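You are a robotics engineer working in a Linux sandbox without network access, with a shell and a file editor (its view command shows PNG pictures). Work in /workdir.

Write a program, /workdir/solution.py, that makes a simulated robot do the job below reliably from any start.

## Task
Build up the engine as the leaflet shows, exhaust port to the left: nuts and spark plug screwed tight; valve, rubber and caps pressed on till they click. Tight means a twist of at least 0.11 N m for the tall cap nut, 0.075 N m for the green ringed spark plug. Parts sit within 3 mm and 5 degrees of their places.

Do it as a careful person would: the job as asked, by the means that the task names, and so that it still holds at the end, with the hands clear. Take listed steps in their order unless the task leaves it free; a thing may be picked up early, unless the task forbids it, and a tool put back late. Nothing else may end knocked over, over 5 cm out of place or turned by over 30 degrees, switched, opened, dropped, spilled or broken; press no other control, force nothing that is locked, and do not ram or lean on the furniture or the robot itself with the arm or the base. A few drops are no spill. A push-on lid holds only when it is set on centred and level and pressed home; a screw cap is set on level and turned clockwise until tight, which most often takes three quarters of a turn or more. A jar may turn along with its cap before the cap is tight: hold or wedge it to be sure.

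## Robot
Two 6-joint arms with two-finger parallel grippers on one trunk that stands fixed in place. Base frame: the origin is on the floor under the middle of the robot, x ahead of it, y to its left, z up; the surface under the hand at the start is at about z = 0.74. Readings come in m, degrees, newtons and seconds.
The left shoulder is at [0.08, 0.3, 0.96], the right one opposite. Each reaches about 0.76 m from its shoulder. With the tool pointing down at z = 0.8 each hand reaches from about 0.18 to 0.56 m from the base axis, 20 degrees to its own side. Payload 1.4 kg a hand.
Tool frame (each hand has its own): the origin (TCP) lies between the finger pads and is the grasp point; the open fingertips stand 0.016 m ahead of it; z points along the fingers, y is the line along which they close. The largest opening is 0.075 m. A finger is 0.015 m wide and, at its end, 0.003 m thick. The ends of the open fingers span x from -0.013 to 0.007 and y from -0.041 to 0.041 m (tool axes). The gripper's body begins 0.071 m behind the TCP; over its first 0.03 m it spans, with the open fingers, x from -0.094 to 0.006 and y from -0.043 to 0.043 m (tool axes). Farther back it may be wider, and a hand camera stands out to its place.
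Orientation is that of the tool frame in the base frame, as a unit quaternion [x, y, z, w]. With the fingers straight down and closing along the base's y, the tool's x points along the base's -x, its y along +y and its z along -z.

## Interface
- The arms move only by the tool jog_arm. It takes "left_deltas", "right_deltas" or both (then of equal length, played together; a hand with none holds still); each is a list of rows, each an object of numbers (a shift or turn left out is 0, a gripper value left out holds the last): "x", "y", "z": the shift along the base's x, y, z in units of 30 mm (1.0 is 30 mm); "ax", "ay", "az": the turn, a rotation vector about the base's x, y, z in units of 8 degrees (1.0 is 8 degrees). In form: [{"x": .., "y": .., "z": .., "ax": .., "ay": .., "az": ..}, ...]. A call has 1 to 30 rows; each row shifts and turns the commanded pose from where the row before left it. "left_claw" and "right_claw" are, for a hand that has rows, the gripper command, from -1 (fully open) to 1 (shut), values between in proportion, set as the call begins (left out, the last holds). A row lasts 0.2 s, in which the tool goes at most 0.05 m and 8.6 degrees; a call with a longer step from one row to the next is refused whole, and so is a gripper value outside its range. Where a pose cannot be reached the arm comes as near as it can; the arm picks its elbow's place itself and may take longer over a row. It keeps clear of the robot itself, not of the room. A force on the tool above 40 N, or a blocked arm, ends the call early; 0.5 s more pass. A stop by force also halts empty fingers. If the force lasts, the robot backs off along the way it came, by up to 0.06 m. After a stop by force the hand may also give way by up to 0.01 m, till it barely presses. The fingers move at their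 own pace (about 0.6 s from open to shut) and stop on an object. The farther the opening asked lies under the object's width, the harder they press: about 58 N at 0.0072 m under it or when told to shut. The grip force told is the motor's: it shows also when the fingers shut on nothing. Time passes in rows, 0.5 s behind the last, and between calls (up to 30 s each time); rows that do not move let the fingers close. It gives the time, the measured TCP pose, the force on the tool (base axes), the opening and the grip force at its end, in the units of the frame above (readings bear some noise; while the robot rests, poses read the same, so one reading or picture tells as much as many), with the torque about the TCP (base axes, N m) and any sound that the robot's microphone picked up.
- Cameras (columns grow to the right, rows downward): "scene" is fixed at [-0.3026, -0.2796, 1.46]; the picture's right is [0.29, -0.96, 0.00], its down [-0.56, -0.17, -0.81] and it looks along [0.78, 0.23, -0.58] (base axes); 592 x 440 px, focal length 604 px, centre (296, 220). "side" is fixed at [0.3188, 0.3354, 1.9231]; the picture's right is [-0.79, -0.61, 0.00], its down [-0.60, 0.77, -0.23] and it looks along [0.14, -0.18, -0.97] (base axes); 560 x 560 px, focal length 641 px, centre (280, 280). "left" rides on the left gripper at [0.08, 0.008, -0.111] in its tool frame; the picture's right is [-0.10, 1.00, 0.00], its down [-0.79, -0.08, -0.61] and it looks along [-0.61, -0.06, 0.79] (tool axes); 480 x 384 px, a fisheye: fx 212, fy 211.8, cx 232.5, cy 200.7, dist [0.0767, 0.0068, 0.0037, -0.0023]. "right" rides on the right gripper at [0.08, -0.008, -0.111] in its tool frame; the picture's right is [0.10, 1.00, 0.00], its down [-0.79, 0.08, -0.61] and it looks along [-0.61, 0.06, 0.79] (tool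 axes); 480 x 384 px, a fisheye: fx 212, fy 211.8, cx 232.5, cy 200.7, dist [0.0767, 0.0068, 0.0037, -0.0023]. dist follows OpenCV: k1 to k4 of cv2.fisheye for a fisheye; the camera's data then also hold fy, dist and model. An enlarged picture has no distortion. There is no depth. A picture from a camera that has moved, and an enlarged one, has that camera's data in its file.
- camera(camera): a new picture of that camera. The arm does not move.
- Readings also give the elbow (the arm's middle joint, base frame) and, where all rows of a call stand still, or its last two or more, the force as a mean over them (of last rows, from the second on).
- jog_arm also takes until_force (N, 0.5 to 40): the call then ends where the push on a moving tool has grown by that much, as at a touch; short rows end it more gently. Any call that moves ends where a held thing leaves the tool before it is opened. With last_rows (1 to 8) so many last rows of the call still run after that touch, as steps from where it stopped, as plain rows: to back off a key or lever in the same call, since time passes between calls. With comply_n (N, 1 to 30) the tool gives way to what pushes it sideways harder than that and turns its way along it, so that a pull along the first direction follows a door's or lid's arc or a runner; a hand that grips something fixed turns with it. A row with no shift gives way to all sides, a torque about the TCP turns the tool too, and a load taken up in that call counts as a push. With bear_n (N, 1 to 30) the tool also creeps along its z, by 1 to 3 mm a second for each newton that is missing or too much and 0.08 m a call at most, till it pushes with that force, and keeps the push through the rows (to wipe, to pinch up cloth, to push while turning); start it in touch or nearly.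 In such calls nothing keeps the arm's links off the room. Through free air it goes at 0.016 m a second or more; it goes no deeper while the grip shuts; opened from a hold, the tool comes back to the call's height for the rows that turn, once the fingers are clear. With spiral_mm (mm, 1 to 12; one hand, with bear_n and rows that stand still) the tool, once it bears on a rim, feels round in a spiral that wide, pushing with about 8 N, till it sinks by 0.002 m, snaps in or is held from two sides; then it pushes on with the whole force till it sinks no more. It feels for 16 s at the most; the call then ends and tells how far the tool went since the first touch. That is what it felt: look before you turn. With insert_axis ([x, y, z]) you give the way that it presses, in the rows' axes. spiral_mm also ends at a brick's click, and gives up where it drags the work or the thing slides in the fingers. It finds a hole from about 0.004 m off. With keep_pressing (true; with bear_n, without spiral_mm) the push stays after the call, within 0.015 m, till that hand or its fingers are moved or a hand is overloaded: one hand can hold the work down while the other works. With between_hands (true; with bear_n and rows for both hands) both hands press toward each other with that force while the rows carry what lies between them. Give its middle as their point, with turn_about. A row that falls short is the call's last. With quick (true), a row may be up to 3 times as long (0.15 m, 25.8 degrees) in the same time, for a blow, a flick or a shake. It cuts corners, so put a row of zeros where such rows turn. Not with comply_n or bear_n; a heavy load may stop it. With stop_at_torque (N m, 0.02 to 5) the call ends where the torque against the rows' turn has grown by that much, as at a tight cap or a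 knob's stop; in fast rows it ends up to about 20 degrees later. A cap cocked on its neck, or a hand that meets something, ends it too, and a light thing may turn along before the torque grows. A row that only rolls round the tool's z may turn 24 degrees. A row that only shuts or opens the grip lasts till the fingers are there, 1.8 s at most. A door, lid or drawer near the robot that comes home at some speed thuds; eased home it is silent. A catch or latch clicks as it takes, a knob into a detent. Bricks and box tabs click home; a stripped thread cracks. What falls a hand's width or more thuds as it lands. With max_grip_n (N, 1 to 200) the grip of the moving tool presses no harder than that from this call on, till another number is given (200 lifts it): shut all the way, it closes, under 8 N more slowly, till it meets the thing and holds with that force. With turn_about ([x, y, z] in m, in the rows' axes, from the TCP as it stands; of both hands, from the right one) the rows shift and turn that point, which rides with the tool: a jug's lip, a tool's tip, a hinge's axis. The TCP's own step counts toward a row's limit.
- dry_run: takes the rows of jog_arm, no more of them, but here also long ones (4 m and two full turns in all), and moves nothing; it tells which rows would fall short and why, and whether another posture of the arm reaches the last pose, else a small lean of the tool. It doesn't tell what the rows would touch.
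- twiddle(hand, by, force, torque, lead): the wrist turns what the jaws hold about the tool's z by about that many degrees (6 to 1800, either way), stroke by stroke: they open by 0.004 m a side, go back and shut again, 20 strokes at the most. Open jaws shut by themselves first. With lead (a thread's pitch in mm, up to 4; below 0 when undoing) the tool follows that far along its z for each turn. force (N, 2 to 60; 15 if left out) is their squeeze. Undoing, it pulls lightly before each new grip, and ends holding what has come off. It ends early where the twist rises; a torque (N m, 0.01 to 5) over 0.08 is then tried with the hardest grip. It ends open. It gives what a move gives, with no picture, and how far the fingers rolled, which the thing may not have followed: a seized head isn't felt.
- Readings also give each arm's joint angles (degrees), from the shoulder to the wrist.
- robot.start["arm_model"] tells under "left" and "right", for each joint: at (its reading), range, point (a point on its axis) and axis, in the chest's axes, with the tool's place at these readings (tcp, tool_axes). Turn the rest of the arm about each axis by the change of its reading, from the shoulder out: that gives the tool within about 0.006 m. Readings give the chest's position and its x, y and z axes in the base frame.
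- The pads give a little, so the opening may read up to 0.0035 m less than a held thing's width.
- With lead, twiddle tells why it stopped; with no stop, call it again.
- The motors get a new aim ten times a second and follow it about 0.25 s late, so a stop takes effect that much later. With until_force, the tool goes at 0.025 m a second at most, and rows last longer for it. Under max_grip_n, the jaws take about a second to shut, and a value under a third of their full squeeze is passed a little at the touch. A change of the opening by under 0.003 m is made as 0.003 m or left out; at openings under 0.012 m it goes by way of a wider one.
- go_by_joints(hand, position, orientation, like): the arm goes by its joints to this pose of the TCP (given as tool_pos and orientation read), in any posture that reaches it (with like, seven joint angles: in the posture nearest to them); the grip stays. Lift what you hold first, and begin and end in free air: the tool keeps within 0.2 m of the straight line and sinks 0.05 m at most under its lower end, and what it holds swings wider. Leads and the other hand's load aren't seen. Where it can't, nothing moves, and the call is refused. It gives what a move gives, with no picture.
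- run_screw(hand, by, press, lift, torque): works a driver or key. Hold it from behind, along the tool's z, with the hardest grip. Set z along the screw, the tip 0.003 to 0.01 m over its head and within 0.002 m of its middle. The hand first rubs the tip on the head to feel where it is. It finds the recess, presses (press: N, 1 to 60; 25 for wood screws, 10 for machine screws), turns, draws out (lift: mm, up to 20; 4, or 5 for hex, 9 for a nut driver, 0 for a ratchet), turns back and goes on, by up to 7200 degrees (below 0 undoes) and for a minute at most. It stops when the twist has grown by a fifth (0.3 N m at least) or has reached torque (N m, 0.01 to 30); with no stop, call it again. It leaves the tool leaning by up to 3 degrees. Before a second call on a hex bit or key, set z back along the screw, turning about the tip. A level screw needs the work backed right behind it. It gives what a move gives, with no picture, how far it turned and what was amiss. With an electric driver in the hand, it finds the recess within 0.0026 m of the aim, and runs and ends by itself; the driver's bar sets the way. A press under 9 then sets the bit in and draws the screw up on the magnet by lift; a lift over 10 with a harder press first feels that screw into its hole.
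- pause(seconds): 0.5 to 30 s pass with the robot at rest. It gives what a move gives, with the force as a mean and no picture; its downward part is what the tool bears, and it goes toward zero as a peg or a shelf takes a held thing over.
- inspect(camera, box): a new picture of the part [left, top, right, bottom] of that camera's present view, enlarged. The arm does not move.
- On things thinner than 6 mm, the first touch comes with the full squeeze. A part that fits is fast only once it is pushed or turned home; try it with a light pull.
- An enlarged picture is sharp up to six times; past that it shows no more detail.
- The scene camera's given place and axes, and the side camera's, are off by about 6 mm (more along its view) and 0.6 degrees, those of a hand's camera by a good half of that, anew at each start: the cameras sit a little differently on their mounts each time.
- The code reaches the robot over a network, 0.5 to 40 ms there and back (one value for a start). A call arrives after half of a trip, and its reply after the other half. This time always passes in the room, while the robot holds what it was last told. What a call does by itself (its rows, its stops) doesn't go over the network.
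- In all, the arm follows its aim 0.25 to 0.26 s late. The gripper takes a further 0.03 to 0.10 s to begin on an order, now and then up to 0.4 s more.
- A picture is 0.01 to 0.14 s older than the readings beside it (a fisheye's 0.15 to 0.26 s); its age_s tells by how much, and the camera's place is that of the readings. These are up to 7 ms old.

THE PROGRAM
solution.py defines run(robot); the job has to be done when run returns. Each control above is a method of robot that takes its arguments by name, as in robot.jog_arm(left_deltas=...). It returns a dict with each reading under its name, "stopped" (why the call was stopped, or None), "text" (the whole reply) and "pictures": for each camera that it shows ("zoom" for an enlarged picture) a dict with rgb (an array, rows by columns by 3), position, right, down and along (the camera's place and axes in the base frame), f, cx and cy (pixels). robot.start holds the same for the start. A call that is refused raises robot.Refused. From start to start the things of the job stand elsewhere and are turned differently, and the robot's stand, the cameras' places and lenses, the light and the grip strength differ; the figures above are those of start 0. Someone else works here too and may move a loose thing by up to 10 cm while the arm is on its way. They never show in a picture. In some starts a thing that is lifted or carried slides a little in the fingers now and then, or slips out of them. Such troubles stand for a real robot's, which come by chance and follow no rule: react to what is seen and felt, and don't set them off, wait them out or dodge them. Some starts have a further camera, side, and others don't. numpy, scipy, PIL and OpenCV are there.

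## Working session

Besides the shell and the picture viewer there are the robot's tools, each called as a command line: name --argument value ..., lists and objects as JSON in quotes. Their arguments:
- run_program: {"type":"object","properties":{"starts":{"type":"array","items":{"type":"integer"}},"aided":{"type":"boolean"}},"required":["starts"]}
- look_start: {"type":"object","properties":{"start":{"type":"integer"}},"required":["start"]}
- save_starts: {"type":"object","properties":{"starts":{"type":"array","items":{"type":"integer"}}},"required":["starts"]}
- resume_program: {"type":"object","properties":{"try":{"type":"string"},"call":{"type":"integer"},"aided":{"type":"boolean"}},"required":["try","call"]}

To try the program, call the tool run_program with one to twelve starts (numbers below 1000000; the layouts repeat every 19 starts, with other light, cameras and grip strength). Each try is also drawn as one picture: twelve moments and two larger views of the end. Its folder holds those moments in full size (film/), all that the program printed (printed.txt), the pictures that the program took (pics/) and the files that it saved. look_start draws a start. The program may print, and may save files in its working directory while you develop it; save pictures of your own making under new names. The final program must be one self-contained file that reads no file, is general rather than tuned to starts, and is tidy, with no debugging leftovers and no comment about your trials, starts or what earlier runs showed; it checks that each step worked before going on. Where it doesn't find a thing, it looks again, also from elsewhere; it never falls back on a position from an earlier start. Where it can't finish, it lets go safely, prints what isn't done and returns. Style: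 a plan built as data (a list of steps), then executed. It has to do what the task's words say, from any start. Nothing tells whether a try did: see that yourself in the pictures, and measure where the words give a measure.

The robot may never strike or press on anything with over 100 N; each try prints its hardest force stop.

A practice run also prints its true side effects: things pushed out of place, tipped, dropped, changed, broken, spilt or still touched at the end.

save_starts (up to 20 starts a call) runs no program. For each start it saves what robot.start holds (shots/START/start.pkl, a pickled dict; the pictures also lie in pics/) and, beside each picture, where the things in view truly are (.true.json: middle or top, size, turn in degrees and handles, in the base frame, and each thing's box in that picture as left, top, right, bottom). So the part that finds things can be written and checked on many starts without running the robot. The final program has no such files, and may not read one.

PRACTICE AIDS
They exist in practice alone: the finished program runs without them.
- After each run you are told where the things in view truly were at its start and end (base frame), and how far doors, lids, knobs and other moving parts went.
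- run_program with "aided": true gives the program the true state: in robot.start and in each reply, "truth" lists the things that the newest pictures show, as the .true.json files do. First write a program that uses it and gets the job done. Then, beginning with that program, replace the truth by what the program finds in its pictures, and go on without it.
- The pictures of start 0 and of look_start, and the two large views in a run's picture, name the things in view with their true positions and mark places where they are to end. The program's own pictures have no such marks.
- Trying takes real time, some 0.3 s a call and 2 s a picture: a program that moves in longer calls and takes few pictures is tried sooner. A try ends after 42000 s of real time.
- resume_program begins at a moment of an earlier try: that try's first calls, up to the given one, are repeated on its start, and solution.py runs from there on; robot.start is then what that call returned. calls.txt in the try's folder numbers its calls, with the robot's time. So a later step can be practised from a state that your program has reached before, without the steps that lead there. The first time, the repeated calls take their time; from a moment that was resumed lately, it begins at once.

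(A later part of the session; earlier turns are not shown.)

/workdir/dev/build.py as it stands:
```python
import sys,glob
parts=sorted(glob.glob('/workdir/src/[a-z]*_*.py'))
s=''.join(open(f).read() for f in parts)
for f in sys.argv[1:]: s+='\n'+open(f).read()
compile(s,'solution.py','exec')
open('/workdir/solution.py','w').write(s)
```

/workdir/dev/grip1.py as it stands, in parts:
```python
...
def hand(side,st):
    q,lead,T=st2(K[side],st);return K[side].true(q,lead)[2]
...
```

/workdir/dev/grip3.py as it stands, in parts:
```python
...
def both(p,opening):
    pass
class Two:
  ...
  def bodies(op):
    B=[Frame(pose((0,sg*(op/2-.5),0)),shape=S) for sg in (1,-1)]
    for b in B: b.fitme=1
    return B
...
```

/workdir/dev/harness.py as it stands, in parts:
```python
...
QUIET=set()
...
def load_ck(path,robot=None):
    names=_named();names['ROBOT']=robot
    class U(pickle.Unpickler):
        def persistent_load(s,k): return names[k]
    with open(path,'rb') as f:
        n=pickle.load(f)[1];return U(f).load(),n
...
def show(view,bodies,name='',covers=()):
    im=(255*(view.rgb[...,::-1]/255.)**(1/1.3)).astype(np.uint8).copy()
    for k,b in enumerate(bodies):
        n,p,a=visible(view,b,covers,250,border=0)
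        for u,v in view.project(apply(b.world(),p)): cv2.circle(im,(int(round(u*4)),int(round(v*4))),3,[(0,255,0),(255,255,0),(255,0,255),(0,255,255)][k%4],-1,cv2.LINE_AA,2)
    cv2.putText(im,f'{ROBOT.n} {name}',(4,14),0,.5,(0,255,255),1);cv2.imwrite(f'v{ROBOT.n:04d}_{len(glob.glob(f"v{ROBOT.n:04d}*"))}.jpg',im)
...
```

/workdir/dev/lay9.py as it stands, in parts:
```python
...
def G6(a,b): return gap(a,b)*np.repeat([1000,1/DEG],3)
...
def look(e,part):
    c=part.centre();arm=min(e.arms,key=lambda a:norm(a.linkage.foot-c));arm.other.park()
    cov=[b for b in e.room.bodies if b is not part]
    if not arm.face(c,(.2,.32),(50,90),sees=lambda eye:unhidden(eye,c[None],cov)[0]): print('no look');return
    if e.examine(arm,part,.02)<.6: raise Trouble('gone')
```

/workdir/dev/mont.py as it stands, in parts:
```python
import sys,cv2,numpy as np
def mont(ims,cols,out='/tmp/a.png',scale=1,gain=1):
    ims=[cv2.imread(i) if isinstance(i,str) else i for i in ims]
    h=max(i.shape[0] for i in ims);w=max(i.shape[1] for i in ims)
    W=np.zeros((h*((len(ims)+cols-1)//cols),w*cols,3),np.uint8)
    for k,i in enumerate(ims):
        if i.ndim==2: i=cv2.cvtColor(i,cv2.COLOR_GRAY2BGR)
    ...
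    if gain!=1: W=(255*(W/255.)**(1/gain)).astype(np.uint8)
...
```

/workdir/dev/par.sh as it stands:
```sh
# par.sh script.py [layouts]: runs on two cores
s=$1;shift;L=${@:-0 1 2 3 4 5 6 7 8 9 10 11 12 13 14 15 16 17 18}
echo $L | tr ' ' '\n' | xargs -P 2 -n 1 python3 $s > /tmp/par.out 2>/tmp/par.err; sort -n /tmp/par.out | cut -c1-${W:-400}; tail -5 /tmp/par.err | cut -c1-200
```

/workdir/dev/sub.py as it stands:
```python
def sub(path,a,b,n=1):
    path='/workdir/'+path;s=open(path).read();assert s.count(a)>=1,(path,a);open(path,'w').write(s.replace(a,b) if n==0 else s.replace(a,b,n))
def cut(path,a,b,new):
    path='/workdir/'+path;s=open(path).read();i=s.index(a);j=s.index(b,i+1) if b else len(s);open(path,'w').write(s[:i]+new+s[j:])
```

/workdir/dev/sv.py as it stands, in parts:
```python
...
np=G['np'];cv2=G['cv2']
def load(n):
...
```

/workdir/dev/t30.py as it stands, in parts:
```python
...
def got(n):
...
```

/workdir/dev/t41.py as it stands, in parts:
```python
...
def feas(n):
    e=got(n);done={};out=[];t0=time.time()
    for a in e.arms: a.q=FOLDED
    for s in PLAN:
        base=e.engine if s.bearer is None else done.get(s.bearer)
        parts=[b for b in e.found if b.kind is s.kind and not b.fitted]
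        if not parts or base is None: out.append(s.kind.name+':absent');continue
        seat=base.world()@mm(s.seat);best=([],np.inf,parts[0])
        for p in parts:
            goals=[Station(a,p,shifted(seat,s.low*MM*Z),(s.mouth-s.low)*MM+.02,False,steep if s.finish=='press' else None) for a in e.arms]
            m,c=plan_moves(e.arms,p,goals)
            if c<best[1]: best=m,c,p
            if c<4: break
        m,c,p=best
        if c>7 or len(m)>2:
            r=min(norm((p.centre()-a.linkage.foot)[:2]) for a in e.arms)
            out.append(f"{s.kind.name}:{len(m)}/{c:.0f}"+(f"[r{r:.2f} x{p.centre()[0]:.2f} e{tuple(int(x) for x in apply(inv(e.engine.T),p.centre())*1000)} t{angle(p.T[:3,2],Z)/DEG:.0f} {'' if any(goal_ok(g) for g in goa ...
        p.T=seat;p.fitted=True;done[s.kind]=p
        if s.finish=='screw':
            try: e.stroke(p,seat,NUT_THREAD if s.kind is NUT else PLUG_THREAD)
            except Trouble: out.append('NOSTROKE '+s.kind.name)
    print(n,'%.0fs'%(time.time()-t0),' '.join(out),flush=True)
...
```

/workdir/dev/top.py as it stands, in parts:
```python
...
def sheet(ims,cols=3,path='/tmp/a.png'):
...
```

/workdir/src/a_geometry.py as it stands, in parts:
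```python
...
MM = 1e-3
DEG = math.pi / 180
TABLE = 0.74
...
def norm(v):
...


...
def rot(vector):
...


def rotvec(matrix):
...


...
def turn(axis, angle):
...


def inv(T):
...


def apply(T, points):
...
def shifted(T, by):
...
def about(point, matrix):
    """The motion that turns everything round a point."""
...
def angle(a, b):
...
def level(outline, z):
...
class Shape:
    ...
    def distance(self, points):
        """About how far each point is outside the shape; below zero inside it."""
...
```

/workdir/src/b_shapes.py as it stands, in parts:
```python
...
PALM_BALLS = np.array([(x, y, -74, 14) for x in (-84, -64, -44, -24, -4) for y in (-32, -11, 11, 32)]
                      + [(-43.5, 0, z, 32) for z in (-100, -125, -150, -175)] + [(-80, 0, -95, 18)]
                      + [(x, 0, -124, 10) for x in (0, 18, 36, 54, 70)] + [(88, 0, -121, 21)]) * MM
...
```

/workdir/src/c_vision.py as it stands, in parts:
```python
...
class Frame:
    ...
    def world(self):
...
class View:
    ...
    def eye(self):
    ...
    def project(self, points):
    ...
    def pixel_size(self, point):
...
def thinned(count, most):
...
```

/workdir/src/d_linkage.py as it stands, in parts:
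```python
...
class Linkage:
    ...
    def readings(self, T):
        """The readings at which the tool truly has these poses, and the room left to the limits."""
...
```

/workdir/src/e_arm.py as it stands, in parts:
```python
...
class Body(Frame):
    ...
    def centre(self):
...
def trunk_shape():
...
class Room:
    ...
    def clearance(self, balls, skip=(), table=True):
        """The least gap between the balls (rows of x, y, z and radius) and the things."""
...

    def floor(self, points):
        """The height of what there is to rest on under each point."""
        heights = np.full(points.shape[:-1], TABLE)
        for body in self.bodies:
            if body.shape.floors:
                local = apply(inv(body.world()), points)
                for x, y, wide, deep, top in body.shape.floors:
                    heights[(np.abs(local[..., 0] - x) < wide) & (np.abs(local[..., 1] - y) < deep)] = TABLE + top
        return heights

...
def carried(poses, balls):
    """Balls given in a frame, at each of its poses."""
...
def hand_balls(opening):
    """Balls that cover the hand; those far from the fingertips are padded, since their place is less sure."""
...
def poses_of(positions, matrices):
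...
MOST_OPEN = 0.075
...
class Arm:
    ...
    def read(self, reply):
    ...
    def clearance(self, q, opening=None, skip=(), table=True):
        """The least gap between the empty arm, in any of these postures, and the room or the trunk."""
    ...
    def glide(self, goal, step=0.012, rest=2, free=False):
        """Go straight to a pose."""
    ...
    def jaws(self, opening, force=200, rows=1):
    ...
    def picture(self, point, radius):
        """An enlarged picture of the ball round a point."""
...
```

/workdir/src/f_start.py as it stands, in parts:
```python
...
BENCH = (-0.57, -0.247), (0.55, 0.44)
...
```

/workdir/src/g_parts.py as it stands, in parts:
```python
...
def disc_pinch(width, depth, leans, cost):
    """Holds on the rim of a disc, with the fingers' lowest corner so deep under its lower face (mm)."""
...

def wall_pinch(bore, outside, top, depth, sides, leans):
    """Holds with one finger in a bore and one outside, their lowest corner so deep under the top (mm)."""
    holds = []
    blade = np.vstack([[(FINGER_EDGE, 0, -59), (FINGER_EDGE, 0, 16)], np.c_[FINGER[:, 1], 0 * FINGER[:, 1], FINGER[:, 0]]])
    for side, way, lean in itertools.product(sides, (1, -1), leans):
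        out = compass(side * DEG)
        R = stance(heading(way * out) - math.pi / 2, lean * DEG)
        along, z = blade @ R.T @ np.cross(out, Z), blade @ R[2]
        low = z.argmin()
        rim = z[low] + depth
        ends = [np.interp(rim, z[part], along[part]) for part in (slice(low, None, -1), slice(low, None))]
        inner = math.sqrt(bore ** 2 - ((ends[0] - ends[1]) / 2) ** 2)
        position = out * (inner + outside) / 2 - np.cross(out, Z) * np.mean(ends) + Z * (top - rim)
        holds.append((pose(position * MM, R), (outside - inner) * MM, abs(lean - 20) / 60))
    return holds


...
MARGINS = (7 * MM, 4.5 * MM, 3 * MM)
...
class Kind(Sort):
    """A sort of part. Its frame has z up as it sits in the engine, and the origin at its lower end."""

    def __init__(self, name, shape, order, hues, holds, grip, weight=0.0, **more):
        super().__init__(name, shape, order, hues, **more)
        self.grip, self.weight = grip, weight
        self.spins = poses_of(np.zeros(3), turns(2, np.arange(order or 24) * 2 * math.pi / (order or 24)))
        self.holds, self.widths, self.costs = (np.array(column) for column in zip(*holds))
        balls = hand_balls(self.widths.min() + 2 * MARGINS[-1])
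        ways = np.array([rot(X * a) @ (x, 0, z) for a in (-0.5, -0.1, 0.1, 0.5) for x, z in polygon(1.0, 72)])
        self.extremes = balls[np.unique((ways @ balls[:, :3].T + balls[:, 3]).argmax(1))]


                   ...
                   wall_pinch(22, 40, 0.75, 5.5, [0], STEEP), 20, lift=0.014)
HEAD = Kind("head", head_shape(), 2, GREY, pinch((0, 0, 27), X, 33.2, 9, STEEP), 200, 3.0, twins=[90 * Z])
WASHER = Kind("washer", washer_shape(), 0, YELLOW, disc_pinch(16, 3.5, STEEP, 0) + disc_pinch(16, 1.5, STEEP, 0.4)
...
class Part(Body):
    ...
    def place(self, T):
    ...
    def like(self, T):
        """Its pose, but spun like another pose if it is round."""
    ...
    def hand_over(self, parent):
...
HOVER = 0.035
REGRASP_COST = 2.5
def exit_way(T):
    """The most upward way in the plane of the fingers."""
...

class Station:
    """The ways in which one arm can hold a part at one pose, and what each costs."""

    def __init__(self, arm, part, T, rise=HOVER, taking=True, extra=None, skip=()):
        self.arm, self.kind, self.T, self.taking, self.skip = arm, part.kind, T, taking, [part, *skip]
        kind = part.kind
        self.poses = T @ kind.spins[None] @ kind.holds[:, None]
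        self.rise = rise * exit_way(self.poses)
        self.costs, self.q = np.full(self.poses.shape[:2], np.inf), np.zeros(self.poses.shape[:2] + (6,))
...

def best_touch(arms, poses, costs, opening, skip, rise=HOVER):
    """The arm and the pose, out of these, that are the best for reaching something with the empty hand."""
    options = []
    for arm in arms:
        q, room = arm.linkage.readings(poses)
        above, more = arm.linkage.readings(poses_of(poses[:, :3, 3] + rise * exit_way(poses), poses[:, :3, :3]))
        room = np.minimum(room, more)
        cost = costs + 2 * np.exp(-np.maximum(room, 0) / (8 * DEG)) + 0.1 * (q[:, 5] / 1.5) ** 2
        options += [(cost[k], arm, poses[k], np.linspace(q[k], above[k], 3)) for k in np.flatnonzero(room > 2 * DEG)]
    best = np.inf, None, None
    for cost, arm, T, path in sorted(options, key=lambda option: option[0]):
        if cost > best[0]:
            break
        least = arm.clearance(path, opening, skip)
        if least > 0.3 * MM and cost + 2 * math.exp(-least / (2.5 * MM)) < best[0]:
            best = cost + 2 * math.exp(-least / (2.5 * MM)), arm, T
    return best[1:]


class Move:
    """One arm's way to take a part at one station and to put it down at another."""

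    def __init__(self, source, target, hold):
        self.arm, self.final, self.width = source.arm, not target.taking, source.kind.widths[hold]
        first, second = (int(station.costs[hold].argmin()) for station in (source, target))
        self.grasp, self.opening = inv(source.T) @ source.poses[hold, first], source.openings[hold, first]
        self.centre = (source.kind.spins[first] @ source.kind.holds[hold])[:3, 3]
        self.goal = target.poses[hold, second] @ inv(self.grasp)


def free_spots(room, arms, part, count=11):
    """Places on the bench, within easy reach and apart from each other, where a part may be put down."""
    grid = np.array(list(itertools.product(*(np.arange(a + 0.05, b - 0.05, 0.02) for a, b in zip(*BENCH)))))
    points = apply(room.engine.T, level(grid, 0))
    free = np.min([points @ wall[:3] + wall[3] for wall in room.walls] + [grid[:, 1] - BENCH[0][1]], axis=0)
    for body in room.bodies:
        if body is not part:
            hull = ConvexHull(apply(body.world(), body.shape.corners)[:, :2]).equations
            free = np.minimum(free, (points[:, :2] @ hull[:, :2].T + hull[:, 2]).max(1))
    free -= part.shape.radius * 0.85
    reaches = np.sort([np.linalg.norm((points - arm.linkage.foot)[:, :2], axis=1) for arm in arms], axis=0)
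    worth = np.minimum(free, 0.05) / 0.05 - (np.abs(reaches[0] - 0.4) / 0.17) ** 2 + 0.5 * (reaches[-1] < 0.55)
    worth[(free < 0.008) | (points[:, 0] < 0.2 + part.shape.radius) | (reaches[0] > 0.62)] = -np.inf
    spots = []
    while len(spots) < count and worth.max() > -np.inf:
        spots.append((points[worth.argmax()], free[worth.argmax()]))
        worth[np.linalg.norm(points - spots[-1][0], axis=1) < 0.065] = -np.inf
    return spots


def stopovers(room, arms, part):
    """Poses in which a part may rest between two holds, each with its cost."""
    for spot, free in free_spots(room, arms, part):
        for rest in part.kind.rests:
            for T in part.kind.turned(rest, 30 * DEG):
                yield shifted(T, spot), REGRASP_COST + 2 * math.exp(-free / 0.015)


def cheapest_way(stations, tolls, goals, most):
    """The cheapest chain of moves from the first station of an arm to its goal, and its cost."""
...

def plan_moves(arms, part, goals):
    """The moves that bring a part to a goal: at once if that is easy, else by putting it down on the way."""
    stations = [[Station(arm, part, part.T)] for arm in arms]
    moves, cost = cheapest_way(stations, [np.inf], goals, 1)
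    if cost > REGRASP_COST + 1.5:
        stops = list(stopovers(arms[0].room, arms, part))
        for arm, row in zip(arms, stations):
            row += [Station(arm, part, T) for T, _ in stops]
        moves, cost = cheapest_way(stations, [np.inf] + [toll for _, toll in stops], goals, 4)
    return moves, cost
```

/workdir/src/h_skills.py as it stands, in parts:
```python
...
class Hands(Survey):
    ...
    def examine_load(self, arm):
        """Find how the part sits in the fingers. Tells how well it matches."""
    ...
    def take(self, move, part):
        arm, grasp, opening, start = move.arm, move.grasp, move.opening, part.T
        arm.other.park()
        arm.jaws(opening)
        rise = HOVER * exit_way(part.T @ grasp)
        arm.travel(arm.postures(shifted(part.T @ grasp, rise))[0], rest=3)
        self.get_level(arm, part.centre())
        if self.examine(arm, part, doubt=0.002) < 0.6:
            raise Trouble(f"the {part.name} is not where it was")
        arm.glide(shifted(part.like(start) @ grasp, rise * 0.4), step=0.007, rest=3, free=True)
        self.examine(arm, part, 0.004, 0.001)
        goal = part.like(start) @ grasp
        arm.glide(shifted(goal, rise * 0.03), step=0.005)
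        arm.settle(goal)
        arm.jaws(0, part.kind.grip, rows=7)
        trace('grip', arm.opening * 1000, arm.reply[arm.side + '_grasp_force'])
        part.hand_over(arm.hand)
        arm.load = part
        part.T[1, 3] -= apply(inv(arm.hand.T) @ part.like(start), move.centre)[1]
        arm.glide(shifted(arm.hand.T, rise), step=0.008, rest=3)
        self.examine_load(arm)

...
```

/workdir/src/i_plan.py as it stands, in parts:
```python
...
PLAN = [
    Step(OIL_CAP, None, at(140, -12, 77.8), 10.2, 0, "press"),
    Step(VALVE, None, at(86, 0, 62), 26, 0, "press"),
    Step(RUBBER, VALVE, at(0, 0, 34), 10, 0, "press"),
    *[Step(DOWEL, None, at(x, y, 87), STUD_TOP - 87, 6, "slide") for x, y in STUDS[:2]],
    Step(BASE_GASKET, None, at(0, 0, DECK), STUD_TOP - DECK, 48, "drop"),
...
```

```bash
cd /workdir; cp -r src bak/src_0700; cd dev; python3 - <<'E'
from sub import *
sub('src/e_arm.py','''    def floor(self, points):''','''    def touching(self, balls, skip):
        """For each set of balls: whether any of them is inside a thing."""
        hit = np.zeros(len(balls), bool)
        for body in self.bodies + [self.trunk]:
            near = np.linalg.norm(balls[:, 0, :3] - body.centre(), axis=1) < body.shape.radius + 0.22
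            for chunk in np.array_split(np.flatnonzero(near & ~hit & (body not in skip)), len(balls) // 300 + 1):
                points, radii = apply(inv(body.world()), balls[chunk, :, :3]), balls[chunk, :, 3]
                inside = np.linalg.norm(points - np.clip(points, body.shape.low, body.shape.high), axis=2) <= radii
                inside[inside] = body.shape.distance(points[inside]) < radii[inside]
                hit[chunk] = inside.any(1)
        return hit

    def floor(self, points):''')
sub('src/g_parts.py','''def wall_pinch(''','''def fin_pinch(x, width, backs, cost):
    """Holds on fins that run along y, with the fingers' lowest corner so far short of their middle (mm)."""
    return [(shifted(turn(Z, math.pi / 2) @ T, np.array([x, -back, 0]) * MM), width, cost + back / 20)
            for T, width, _ in disc_pinch(width, -14, range(0, 60, 6), 0) for back in backs]


def wall_pinch(''')
sub('src/g_parts.py','''    """A sort of part. Its frame has z up as it sits in the engine, and the origin at its lower end."""

    def __init__(self, name, shape, order, hues, holds, grip, weight=0.0, **more):''','''    """A sort of part. Its frame has z up as it sits in the engine, and the origin at its lower end.

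    Its carries are holds that serve to move it about, but not to fit it."""

    def __init__(self, name, shape, order, hues, holds, grip, weight=0.0, carries=(), **more):''')
sub('src/g_parts.py','''for column in zip(*holds))''','''for column in zip(*holds, *carries))
        self.fitting = len(holds)''')
sub('src/g_parts.py','''200, 3.0, twins=[90 * Z])''','''200, 3.0, twins=[90 * Z],
            carries=fin_pinch(0, 33.2, (15, 27, 35), 0) + fin_pinch(43, 3, (15, 29), 1) + fin_pinch(-43, 3, (15, 29), 1))''')
cut('src/g_parts.py','class Station:','def best_touch','''STRAIGHT = np.eye(4)[None]
ASKEW = np.array([about(0.012 * Z, rot(np.array([a, 0, b]) * DEG)) for a in range(-45, 46, 15) for b in range(-30, 31, 15)])


class Station:
    """The ways in which one arm can hold a part at one pose, and what each costs.

    With skews, the fingers may close askew, so that the part has to turn to them."""

    def __init__(self, arm, part, T, rise=HOVER, taking=True, extra=None, skews=STRAIGHT):
        self.arm, self.part, self.kind, self.T, self.taking = arm, part, part.kind, T, taking
        kind, count = part.kind, len(part.kind.holds)
        self.poses = (T @ kind.spins[:, None] @ kind.holds[:, None, None] @ skews).reshape(count, -1, 4, 4)
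        self.skews = np.tile(skews, (len(kind.spins), 1, 1))
        self.askew = np.linalg.norm(rotvec(self.skews[:, :3, :3]), axis=1)
        self.rise = rise * exit_way(self.poses)
        self.costs, self.openings = np.full(self.poses.shape[:2], np.inf), np.zeros(self.poses.shape[:2])
        low = (self.poses[..., 2, :3] @ kind.extremes[:, :3].T - kind.extremes[:, 3]).min(-1) + self.poses[..., 2, 3] - TABLE
        able = (low > 0) & (np.abs(self.poses[..., 2, 1]) < 0.6)
        able[count if taking else kind.fitting:] = False
        poses = self.poses[able]
        q, room = arm.linkage.readings(poses)
        room = np.minimum(room, arm.linkage.readings(poses_of(poses[:, :3, 3] + self.rise[able], poses[:, :3, :3]))[1])
        cost = (2 * np.exp(-np.maximum(room, 0) / (8 * DEG)) + np.exp(-low[able] / (1.5 * MM)) + 0.1 * (q[:, 5] / 1.5) ** 2
                + 0.15 * (q[:, 4] - math.pi / 2) ** 2 + 6 * poses[:, 2, 1] ** 2 + (0 if extra is None else extra(poses)))
        self.costs[able] = np.where(room > 2 * DEG, cost, np.inf)
        self.costs += kind.costs[:, None] / 2 + self.askew / (12 * DEG)

    def screen(self):
        """Rule out at once the holds in which the hand is plainly inside something."""
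        for hold, width in enumerate(self.kind.widths):
            able = np.flatnonzero(np.isfinite(self.costs[hold]))
            balls = hand_balls(width + 2 * MARGINS[-1])
            balls = carried(self.poses[hold, able], np.vstack([balls[:-len(PALM_BALLS):5], balls[-len(PALM_BALLS):]]))
            self.costs[hold, able[self.arm.room.touching(balls, [self.part])]] = np.inf
        return self

    def check(self, hold, spin):
        """Add what the things round about cost."""
        T, best, askew = self.poses[hold, spin], np.inf, self.askew[spin] > 0
        path = self.arm.linkage.readings(np.array([shifted(T, k * self.rise[hold, spin]) for k in (0, 0.3, 1)]))[0]
        shut = self.arm.room.clearance(carried(T, hand_balls(self.kind.widths[hold])), [self.part], table=False)
        for margin in (11 * MM,) * int(askew) + MARGINS if self.taking else MARGINS[-1:]:
            opening = min(self.kind.widths[hold] + 2 * margin, MOST_OPEN)
            balls = carried(T, hand_balls(opening))
            least = min(shut, self.arm.clearance(path, opening, [] if askew else [self.part], table=False))
            if least > 0 and (balls[:, 2] - balls[:, 3]).min() > TABLE:
                cost = 2 * math.exp(-least / (2.5 * MM)) + self.taking * max(MARGINS[0] - margin, 0) * 120
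                if cost < best:
                    best, self.openings[hold, spin] = cost, opening
            if least > 6 * MM or least < -9 * MM:
                break
        self.costs[hold, spin] += best
        self.openings[hold, spin] = max(self.openings[hold, spin], MM)

    def confirm(self, hold):
        """Check the best spin for a hold against the things round about. Tells whether it already was."""
        spin = int(self.costs[hold].argmin())
        known = self.openings[hold, spin] > 0
        if not known:
            self.check(hold, spin)
        return known


''')
cut('src/g_parts.py','class Move:','def free_spots','''class Move:
    """One arm's way to take a part at one station and to put it down at another."""

    def __init__(self, source, target, hold):
        self.arm, self.final, self.width = source.arm, not target.taking, source.kind.widths[hold]
        first, second = (int(station.costs[hold].argmin()) for station in (source, target))
        self.grasp, self.skew = inv(source.T) @ source.poses[hold, first], source.skews[first]
        self.opening = source.openings[hold, first]
        self.goal = target.poses[hold, second] @ inv(self.grasp @ inv(self.skew))


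''')
cut('src/g_parts.py','def plan_moves',None,'''def plan_moves(arms, part, goals):
    """The moves that bring a part to a goal: at once if that is easy, else by putting it down on the way."""
    stations = [[Station(arm, part, part.T).screen()] for arm in arms]
    moves, cost = cheapest_way(stations, [np.inf], goals, 1)
    if cost > REGRASP_COST + 1.5:
        stops = list(stopovers(arms[0].room, arms, part))
        tolls = [np.inf] + [toll for _, toll in stops]
        for arm, row in zip(arms, stations):
            row += [Station(arm, part, T) for T, _ in stops]
        moves, cost = cheapest_way(stations, tolls, goals, 4)
        if cost > 2 * REGRASP_COST + 3:
            for arm, row in zip(arms, stations):
                row[0] = Station(arm, part, part.T, skews=ASKEW).screen()
            moves, cost = cheapest_way(stations, tolls, goals, 4)
    return moves, cost
''')
sub('src/h_skills.py','''        part.hand_over(arm.hand)
        arm.load = part
        part.T[1, 3] -= apply(inv(arm.hand.T) @ part.like(start), move.centre)[1]
''','''        centring = (inv(arm.hand.T) @ goal)[1, 3] * Y
        part.T, part.parent, arm.load = shifted(move.skew @ inv(arm.hand.T) @ part.T, -centring), arm.hand, part
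''')
sub('dev/t41.py',"else None) for a in e.arms]","else None).screen() for a in e.arms]")
sub('dev/t41.py',"if c>7 or len(m)>2:","if c>8 or len(m)>2:")
sub('dev/t41.py',"if not m else ''))","if not m else f'~{norm(rotvec(m[0].skew[:3,:3]))/DEG:.0f}'))")
E
time sh par.sh t41.py 0 1 2 3 4 5 6 8 9 10 11 12 13 14 15 16 17
```

```text
0 22s head:0/inf[r0.74 x0.80 e(-424, -3, 16) t0 ]
1 28s nut:absent
2 15s 
3 20s head:0/inf[r0.74 x0.80 e(-422, 5, 16) t0 ]
4 14s barrel:2/8~15 head:0/inf[r0.70 x0.75 e(-322, -7, 16) t0 ] nut:absent
5 18s head:0/inf[r0.72 x0.76 e(-314, 8, 16) t0 ] plug cap:absent
6 22s dowel:0/inf[r0.67 x0.67 e(-238, 8, 7) t1 ] head:0/inf[r0.74 x0.76 e(-326, 43, 16) t0 ]
8 25s NOSTROKE nut
9 22s 
10 25s 
11 16s head:0/inf[r0.74 x0.80 e(-422, 13, 16) t0 ]
12 39s nut:2/10~34
13 29s 
14 25s head:0/inf[r0.73 x0.77 e(-352, 31, 16) t0 ] nut:0/inf[r0.56 x0.58 e(-74, 49, 13) t91 ]
15 25s base gasket:0/inf[r0.44 x0.48 e(-195, -161, 1) t1 ] head gasket:0/inf[r0.51 x0.57 e(-318, -159, 1) t1 ] head:2/8~30
16 34s dowel:absent nut:2/9~21 nut:0/inf[r0.36 x0.32 e(26, -95, 6) t90 ]
17 16s oil cap:0/inf[r0.27 x0.25 e(223, -133, 12) t179 ] head:0/inf[r0.72 x0.78 e(-407, -13, 16) t0 ]
real	3m27.114s
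user	6m36.368s
sys	0m2.801s
```

```bash
cd /workdir/dev; cat > t42.py <<'E'
exec(open('t30.py').read())
import collections
np.set_printoptions(precision=2,suppress=True,linewidth=200)
def blockers(s,idx,p):
    C=collections.Counter()
    for h,sp in idx[thinned(len(idx),40)]:
        C[tuple(sorted({w[0]+'/'+(w[1] if w[1]!='hand' else 'cam' if w[3][2]<-110 and w[3][0]>-10 else 'palm' if w[3][2]<-65 else 'fing') for w in why(s.arm,s.arm.linkage.readings(s.poses[h,sp])[0],p.kind.widths[h]+.006,[p]*int(s.askew[sp]==0)) if w[2]<(.3 if w[0]!='trunk' and w[1]=='hand' else 6)}))]+=1
    return C.most_common(4)
def src(n,name,x,y):
    e=got(n);p=min([b for b in e.found if b.name==name],key=lambda b:norm((b.centre()-e.place(x,y))[:2]))
    order=[s.kind for s in PLAN]
    for b in e.found:
        if b.kind in order[:order.index(p.kind)]: e.room.bodies.remove(b)
    for a in e.arms:
        s=Station(a,p,p.T,skews=ASKEW);i0=np.argwhere(np.isfinite(s.costs));s.screen();idx=np.argwhere(np.isfinite(s.costs))
        if not len(i0): continue
        print(n,name,a.side,'reach',len(i0),'screened',len(idx),blockers(s,idx if len(idx) else i0,p))
        for h,sp in idx[thinned(len(idx),150)]: s.check(h,sp)
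        ok=[(round(float(s.costs[h,sp]),1),int(h),int(angle(p.kind.holds[h][:3,2],-Z)/DEG*np.sign(-p.kind.holds[h][2,0])),int(s.askew[sp]/DEG)) for h,sp in idx if s.openings[h,sp]>0 and np.isfinite(s.costs[h,sp])];print('   ok(cost,hold,lean,skew)',len(ok),sorted(ok)[:6])
        if ok:
            st=[Station(a,p,T) for T,_ in stopovers(e.room,e.arms,p)];h=sorted(ok)[0][1];c=[t for t in st if np.isfinite(t.costs[h]).any()]
            for t in c: t.confirm(h)
            print('   stopovers',len(st),'reach',len(c),'ok',sum(np.isfinite(t.costs[h]).any() for t in c))
for a in sys.argv[1:]:
    a=a.split(':');src(int(a[0]),a[1],float(a[2]),float(a[3]))
E
python3 t42.py 0:head:0:0 4:head:0:0 5:head:0:0 6:dowel:-238:8 14:nut:-74:49 16:nut:26:-95 "17:oil cap:0:0"
```

```text
0 head left reach 22 screened 13 [(('head/fing',), 12), ((), 1)]
   ok(cost,hold,lean,skew) 7 [(4.2, 84, 54, 14), (5.2, 82, 48, 21), (5.7, 84, 54, 29), (6.5, 83, 54, 33), (6.6, 84, 54, 33), (6.8, 82, 48, 33)]
   stopovers 66 reach 0 ok 0
4 head left reach 183 screened 87 [(('head/fing',), 34), ((), 4), (('head/fing', 'rack/cam'), 2)]
   ok(cost,hold,lean,skew) 40 [(1.4, 41, 48, 0), (1.5, 40, 48, 0), (1.7, 82, 48, 0), (2.1, 81, 48, 0), (2.7, 62, 48, 0), (3.2, 82, 48, 14)]
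   stopovers 66 reach 0 ok 0
5 head left reach 33 screened 7 [(('head/fing',), 3), (('head/fing', 'rack/cam'), 3), (('board/cam',), 1)]
   ok(cost,hold,lean,skew) 1 [(6.2, 64, 54, 14)]
   stopovers 66 reach 0 ok 0
6 dowel left reach 247 screened 2 [(('dowel/fing',), 2)]
   ok(cost,hold,lean,skew) 0 []
6 dowel right reach 42 screened 0 [(('barrel/palm', 'engine/cam', 'engine/limb'), 13), (('barrel/palm', 'dowel/fing', 'engine/limb'), 9), (('barrel/palm', 'dowel/fing', 'engine/cam', 'engine/limb'), 3), (('barrel/fing', 'dowel/fing', 'engine/limb'), 3)]
   ok(cost,hold,lean,skew) 0 []
14 nut left reach 843 screened 23 [((), 17), (('nut/fing',), 2), (('board/cam',), 2), (('engine/fing', 'nut/fing'), 1)]
   ok(cost,hold,lean,skew) 13 [(5.4, 93, -56, 14), (5.5, 93, -56, 29), (5.5, 94, -48, 14), (5.7, 93, -56, 21), (5.7, 93, -56, 33), (6.3, 94, -48, 14)]
   stopovers 143 reach 0 ok 0
14 nut right reach 3319 screened 0 [(('engine/limb', 'engine/palm', 'nut/fing'), 12), (('engine/limb', 'engine/palm'), 10), (('engine/cam', 'engine/limb', 'nut/fing'), 5), (('engine/cam', 'engine/limb'), 4)]
   ok(cost,hold,lean,skew) 0 []
16 nut left reach 1216 screened 39 [(('board/fing',), 16), (('board/fing', 'nut/fing'), 12), (('board/fing', 'engine/fing', 'nut/fing'), 6), (('board/fing', 'engine/fing'), 3)]
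   ok(cost,hold,lean,skew) 0 []
16 nut right reach 2044 screened 166 [(('board/fing', 'nut/fing'), 25), (('board/fing', 'engine/limb', 'nut/fing'), 6), (('board/fing', 'engine/fing', 'engine/limb', 'nut/fing'), 3), (('board/fing', 'engine/limb'), 3)]
   ok(cost,hold,lean,skew) 0 []
17 oil cap left reach 238 screened 39 [(('rubber/fing',), 15), ((), 13), (('trunk/palm',), 10), (('engine/fing', 'rubber/fing'), 1)]
   ok(cost,hold,lean,skew) 3 [(2.3, 2, -160, 0), (2.5, 1, -168, 0), (3.3, 1, -168, 0)]
   stopovers 154 reach 0 ok 0
17 oil cap right reach 315 screened 16 [(('rubber/fing',), 15), (('engine/fing', 'rubber/fing'), 1)]
   ok(cost,hold,lean,skew) 0 []
```

```bash
cd /workdir/dev; python3 - <<'E'
from sub import *
cut('src/g_parts.py','def free_spots','def stopovers','''def free_spots(room, arms, part):
    """Places on the bench where a part may be put down: some for each arm, and some for both."""
    grid = np.array(list(itertools.product(*(np.arange(a + 0.04, b - 0.04, 0.012) for a, b in zip(*BENCH)))))
    points = apply(room.engine.T, level(grid, 0))
    free = np.min([points @ wall[:3] + wall[3] for wall in room.walls] + [grid[:, 1] - BENCH[0][1] - 0.01], axis=0)
    for body in room.bodies:
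        if body is not part:
            hull = ConvexHull(apply(body.world(), body.shape.corners)[:, :2]).equations
            free = np.minimum(free, (points[:, :2] @ hull[:, :2].T + hull[:, 2]).max(1))
    free -= part.shape.radius * 0.8
    reaches = [np.linalg.norm((points - arm.linkage.foot)[:, :2], axis=1) for arm in arms]
    unfit, spots = (free < 0.006) | (points[:, 0] < 0.2 + part.shape.radius), []
    for reach in [np.max(reaches, 0), *reaches] * 5:
        worth = np.where(unfit | (reach > 0.66), -np.inf, np.minimum(free, 0.04) / 0.04 - ((reach - 0.42) / 0.17) ** 2)
        if worth.max() > -np.inf:
            spots.append((points[worth.argmax()], free[worth.argmax()]))
            unfit |= np.linalg.norm(points - spots[-1][0], axis=1) < 0.045
    return spots


''')
E
cat > t48.py <<'E'
exec(open('t30.py').read());exec(open('top.py').read())
ims=[]
for a in sys.argv[1:]:
    n,x,y=map(int,a.split(':'));e,V=load(n);c=e.place(x,y,8);V=[v for v in V if not v.wide and v.inside(v.project(c),60)]
    V=sorted(V,key=lambda v:v.pixel_size(c))[:2]
    for v in V:
        u=v.project(c);k=.045/v.pixel_size(c);M=np.array([[157/k,0,157-u[0]*157/k],[0,157/k,157-u[1]*157/k]]);im=cv2.warpAffine(v.rgb[...,::-1].copy(),M,(314,314),flags=cv2.INTER_CUBIC);cv2.putText(im,a,(4,16),0,.55,(0,255,255),2);ims.append(im)
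sheet(ims,4)
E
python3 t48.py 16:26:-95 14:-74:49 17:223:-133 6:-238:8 & sh par.sh t41.py 0 3 4 5 6 11 14 15 16 17; wait
```

```text
0 25s head:2/8~15
3 23s barrel:3/7~0 head:2/11~45
4 14s nut:absent
5 19s head:2/11~15 plug cap:absent
6 25s dowel:0/inf[r0.67 x0.67 e(-238, 8, 7) t1 ] head:2/10~15
11 17s head:0/inf[r0.74 x0.80 e(-422, 13, 16) t0 ]
14 26s head:2/8~15 nut:0/inf[r0.56 x0.58 e(-74, 49, 13) t91 ]
15 26s base gasket:0/inf[r0.44 x0.48 e(-195, -161, 1) t1 ] head gasket:0/inf[r0.51 x0.57 e(-318, -159, 1) t1 ] head:2/8~30
16 37s dowel:absent nut:2/9~21 nut:0/inf[r0.36 x0.32 e(26, -95, 6) t90 ]
17 16s oil cap:0/inf[r0.27 x0.25 e(223, -133, 12) t179 ]
```

View /tmp/a.png

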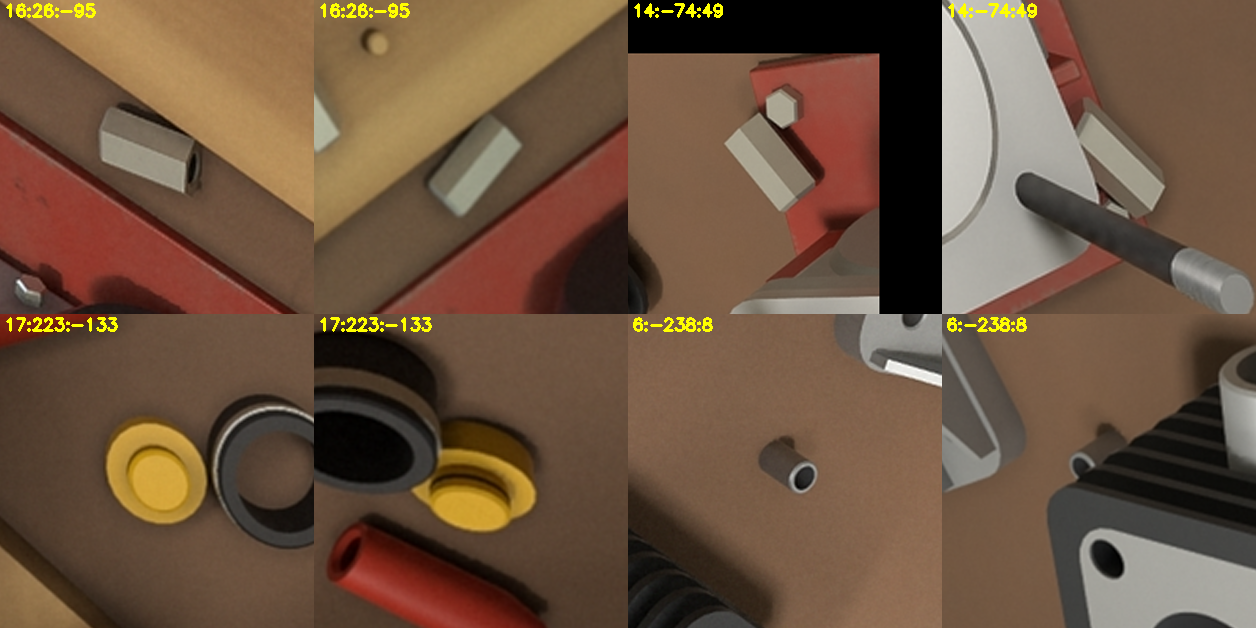

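```bash
cd /workdir/dev; python3 - <<'E'
from sub import *
sub('src/g_parts.py','fin_pinch(0, 33.2, (15, 27, 35), 0) + fin_pinch(43, 3, (15, 29), 1) + fin_pinch(-43, 3, (15, 29), 1))','fin_pinch(0, 33.2, (15, 27, 35, 41), 0) + fin_pinch(43, 3, (15, 29, 35), 1) + fin_pinch(-43, 3, (15, 29, 35), 1))')
E
cat > exp23.py <<'E'
def script(robot,e):
    global STATE
    n=int(os.getcwd().split('start')[-1])%19
    e=STATE=load_ck(f'/workdir/dev/sur/{n}.pkl',ROBOT)[0];e.__class__=Hands;e.room.trunk.shape=trunk_shape()
    for a in e.arms: a.read(robot.start)
    e.fixtures=[b for b in e.room.bodies if b.name in("board","rack","block")]
    part=[b for b in e.found if b.kind is HEAD][0];arm=e.arms[0];QUIET.update(['step','settle'])
    look(e,part)
    s=Station(arm,part,part.T,skews=ASKEW).screen()
    while np.isfinite(s.costs.min()):
        h=int(s.costs.min(1).argmin())
        if s.confirm(h): break
    else: print('none');return
    m=Move(s,s,h);print('hold',h,HEAD.holds[h][:3,3]*1000,'lean',angle(m.grasp[:3,2],-Z)/DEG,'skew',rotvec(m.skew[:3,:3])/DEG,'opening',m.opening,s.costs.min())
    T0=part.T.copy();e.take(m,part)
    for k in range(2):
        arm.glide(shifted(arm.hand.T,[-.01,0,.03]),rest=3);e.examine_load(arm);print(arm.opening,G6(inv(m.grasp@inv(m.skew)),part.T))
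    for k in range(2):
        arm.glide(shifted(arm.hand.T,[-.06,0,.03]),step=.032,rest=0);arm.glide(shifted(arm.hand.T,[.06,0,-.03]),step=.032,rest=3)
    e.examine_load(arm);print(arm.opening,G6(inv(m.grasp@inv(m.skew)),part.T))
E
python3 build.py harness.py lay9.py exp23.py; grep CK ../runs/049_start11/log.txt
```

```text
CK call 44 t 48 cpu 4 bearings
CK call 100 t 94 cpu 5 scanned
```

resume_program --try "048_start3" --call 98

```text
start 3: the program ran to its end; ended at 122 s after 23 calls; force stops 0; side effects: none; picture: runs/053_start3/film.png
truly, at the start (base frame, m): base gasket middle [0.545, 0.183, 0.755], turned -135.0 degrees; copper head gasket middle [0.629, 0.268, 0.755], turned -135.0 degrees; finned barrel middle [0.611, 0.067, 0.777], turned 57.0 degrees; cylinder head middle [0.796, 0.238, 0.756], turned 16.0 degrees; hollow dowel middle [0.53, 0.286, 0.748], turned -59.0 degrees; hollow dowel middle [0.425, -0.334, 0.748], turned -166.0 degrees; thick washer middle [0.412, 0.118, 0.756], turned -135.0 degrees; thick washer middle [0.377, 0.083, 0.756], turned -135.0 degrees; thick washer middle [0.342, 0.047, 0.756], turned -135.0 degrees; thick washer middle [0.306, 0.012, 0.756], turned -135.0 degrees; tall cap nut middle [0.476, 0.084, 0.754], turned 12.0 degrees; tall cap nut middle [0.377, 0.161, 0.747], turned -179.0 degrees; tall cap nut middle [0.371, 0.018, 0.761], turned -135.0 degrees; tall cap nut middle [0.294, 0.071, 0.747], turned 97.0 degrees; green ringed spark plug middle [0.469, -0.172, 0.756], turned -149.0 degrees; plug cap middle [0.373, -0.232, 0.75], turned 113.0 degrees
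truly, at the end (base frame, m): base gasket middle [0.545, 0.183, 0.755], turned -135.0 degrees; copper head gasket middle [0.629, 0.268, 0.755], turned -135.0 degrees; finned barrel middle [0.611, 0.067, 0.777], turned 57.0 degrees; cylinder head middle [0.812, 0.225, 0.756], turned 9.0 degrees; hollow dowel middle [0.53, 0.286, 0.748], turned -59.0 degrees; hollow dowel middle [0.425, -0.334, 0.748], turned -166.0 degrees; thick washer middle [0.412, 0.118, 0.756], turned -135.0 degrees; thick washer middle [0.377, 0.083, 0.756], turned -135.0 degrees; thick washer middle [0.342, 0.047, 0.756], turned -135.0 degrees; thick washer middle [0.306, 0.012, 0.756], turned -135.0 degrees; tall cap nut middle [0.476, 0.084, 0.754], turned 12.0 degrees; tall cap nut middle [0.377, 0.161, 0.747], turned -179.0 degrees; tall cap nut middle [0.371, 0.018, 0.761], turned -135.0 degrees; tall cap nut middle [0.294, 0.071, 0.747], turned 97.0 degrees; green ringed spark plug middle [0.469, -0.172, 0.756], turned -149.0 degrees; plug cap middle [0.373, -0.232, 0.75], turned 113.0 degrees
0.0 [ 2.14  0.64  5.94  1.41 -0.08 -0.7 ]
load head 0.01 [ 0.7  -1.36  0.17] [ 0.49  9.15 -1.03] sd [0.46 1.27 0.36]
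0.0 [ 2.14  0.64  5.94  1.41 -0.08 -0.7 ]
```

```bash
cd /workdir/runs/053_start3; cut -c1-220 log.txt; python3 ../../dev/mont.py 4 0.66 $(ls v*.jpg | head -8)
```

```text
resumed /workdir/runs/048_start3/ck_91.3_98.pkl 91.3 [ 0.  -0.1  0.   0.2  0.1 -0.1]
examine head 0.76 [ 3.13 -0.92  0.85] [ 0.21 -0.37  0.04]
hold 81 [ 43.   -43.21  28.79] lean 57.96068684624224 skew [-30.   0.  15.] opening 0.024999999999999998 7.803050779783073
level [[0.]
 [0.]] [0. 0. 0.] [0. 0. 0.]
examine head 0.87 [-1.47  0.31  0.28] [0.16 0.31 0.02]
examine head 0.83 [ 1.28  0.96 -0.61] [ 0.02  0.06 -0.05]
grip 0.00 43.40
load head 0.19 [-6.22  2.02 -5.88] [-0.07 -5.05  0.12] sd [0.32 0.89 0.18]
load head 0.18 [ 5.28  0.15 -0.82] [ 1.06 12.21 -0.54] sd [0.29 1.   0.33]
0.0 [ 2.14  0.64  5.94  1.41 -0.08 -0.7 ]
load head 0.08 [ 7.02 -4.8   5.41] [ 0.62 13.34  1.02] sd [0.39 1.06 0.44]
0.0 [ 2.14  0.64  5.94  1.41 -0.08 -0.7 ]
load head 0.01 [ 0.7  -1.36  0.17] [ 0.49  9.15 -1.03] sd [0.46 1.27 0.36]
0.0 [ 2.14  0.64  5.94  1.41 -0.08 -0.7 ]
```

View /tmp/a.png

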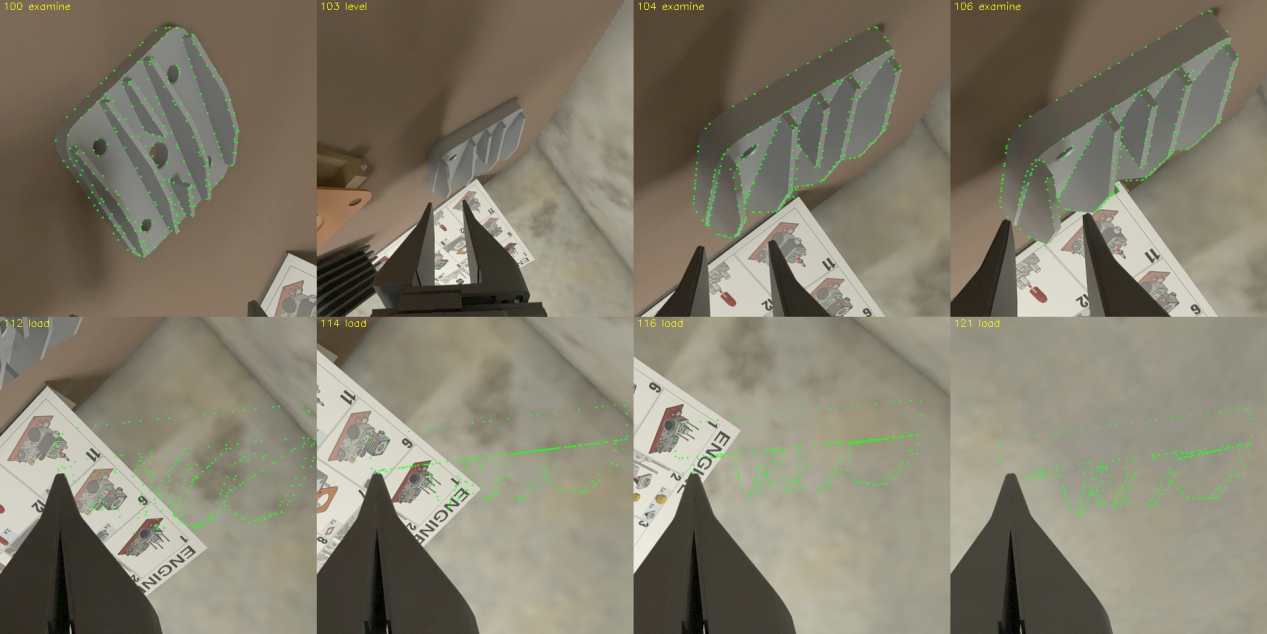

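```bash
cd /workdir/dev; python3 - <<'E'
from sub import *
sub('dev/exp23.py',"    T0=part.T.copy();e.take(m,part)\n","""    T0=part.T.copy();jaws=arm.jaws
    def slow(o,f=200,rows=1):
        if o>0: return jaws(o,f,rows)
        for o in (None,.016,.012,0):
            if o is not None: jaws(o,f,4)
            print('open',arm.opening,arm.reply['left_grasp_force']);show(arm.picture(apply(arm.hand.T,[0,0,.012]),.035),[part],str(o))
    arm.jaws=slow;e.take(m,part);return
""")
E
python3 build.py harness.py lay9.py exp23.py
```

```text
(no output)
```

resume_program --try "048_start3" --call 98

```text
start 3: the program ran to its end; ended at 115 s after 22 calls; force stops 0; side effects: none; picture: runs/054_start3/film.png
truly, at the start (base frame, m): base gasket middle [0.545, 0.183, 0.755], turned -135.0 degrees; copper head gasket middle [0.629, 0.268, 0.755], turned -135.0 degrees; finned barrel middle [0.611, 0.067, 0.777], turned 57.0 degrees; cylinder head middle [0.796, 0.238, 0.756], turned 16.0 degrees; hollow dowel middle [0.53, 0.286, 0.748], turned -59.0 degrees; hollow dowel middle [0.425, -0.334, 0.748], turned -166.0 degrees; thick washer middle [0.412, 0.118, 0.756], turned -135.0 degrees; thick washer middle [0.377, 0.083, 0.756], turned -135.0 degrees; thick washer middle [0.342, 0.047, 0.756], turned -135.0 degrees; thick washer middle [0.306, 0.012, 0.756], turned -135.0 degrees; tall cap nut middle [0.476, 0.084, 0.754], turned 12.0 degrees; tall cap nut middle [0.377, 0.161, 0.747], turned -179.0 degrees; tall cap nut middle [0.371, 0.018, 0.761], turned -135.0 degrees; tall cap nut middle [0.294, 0.071, 0.747], turned 97.0 degrees; green ringed spark plug middle [0.469, -0.172, 0.756], turned -149.0 degrees; plug cap middle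 [0.373, -0.232, 0.75], turned 113.0 degrees
truly, at the end (base frame, m): base gasket middle [0.545, 0.183, 0.755], turned -135.0 degrees; copper head gasket middle [0.629, 0.268, 0.755], turned -135.0 degrees; finned barrel middle [0.611, 0.067, 0.777], turned 57.0 degrees; cylinder head middle [0.807, 0.238, 0.756], turned 23.0 degrees; hollow dowel middle [0.53, 0.286, 0.748], turned -59.0 degrees; hollow dowel middle [0.425, -0.334, 0.748], turned -166.0 degrees; thick washer middle [0.412, 0.118, 0.756], turned -135.0 degrees; thick washer middle [0.377, 0.083, 0.756], turned -135.0 degrees; thick washer middle [0.342, 0.047, 0.756], turned -135.0 degrees; thick washer middle [0.306, 0.012, 0.756], turned -135.0 degrees; tall cap nut middle [0.476, 0.084, 0.754], turned 12.0 degrees; tall cap nut middle [0.377, 0.161, 0.747], turned -179.0 degrees; tall cap nut middle [0.371, 0.018, 0.761], turned -135.0 degrees; tall cap nut middle [0.294, 0.071, 0.747], turned 97.0 degrees; green ringed spark plug middle [0.469, -0.172, 0.756], turned -149.0 degrees; plug cap middle [0.373, -0.232, 0.75], turned 113.0 degrees
open 0.0009 0.0
grip 0.90 0.00
load head 0.25 [ 3.56 -2.11  2.71] [0.67 4.29 0.76] sd [0.27 0.95 0.37]
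```

```bash
cd /workdir/runs/054_start3; cut -c1-220 log.txt | tail -7; python3 ../../dev/mont.py 3 0.8 $(ls v*.jpg | tail -6)
```

```text
examine head 0.83 [ 1.27  0.88 -0.76] [0.01 0.19 0.  ]
open 0.025 0.1
open 0.016 0.0
open 0.0121 0.3
open 0.0009 0.0
grip 0.90 0.00
load head 0.25 [ 3.56 -2.11  2.71] [0.67 4.29 0.76] sd [0.27 0.95 0.37]
```

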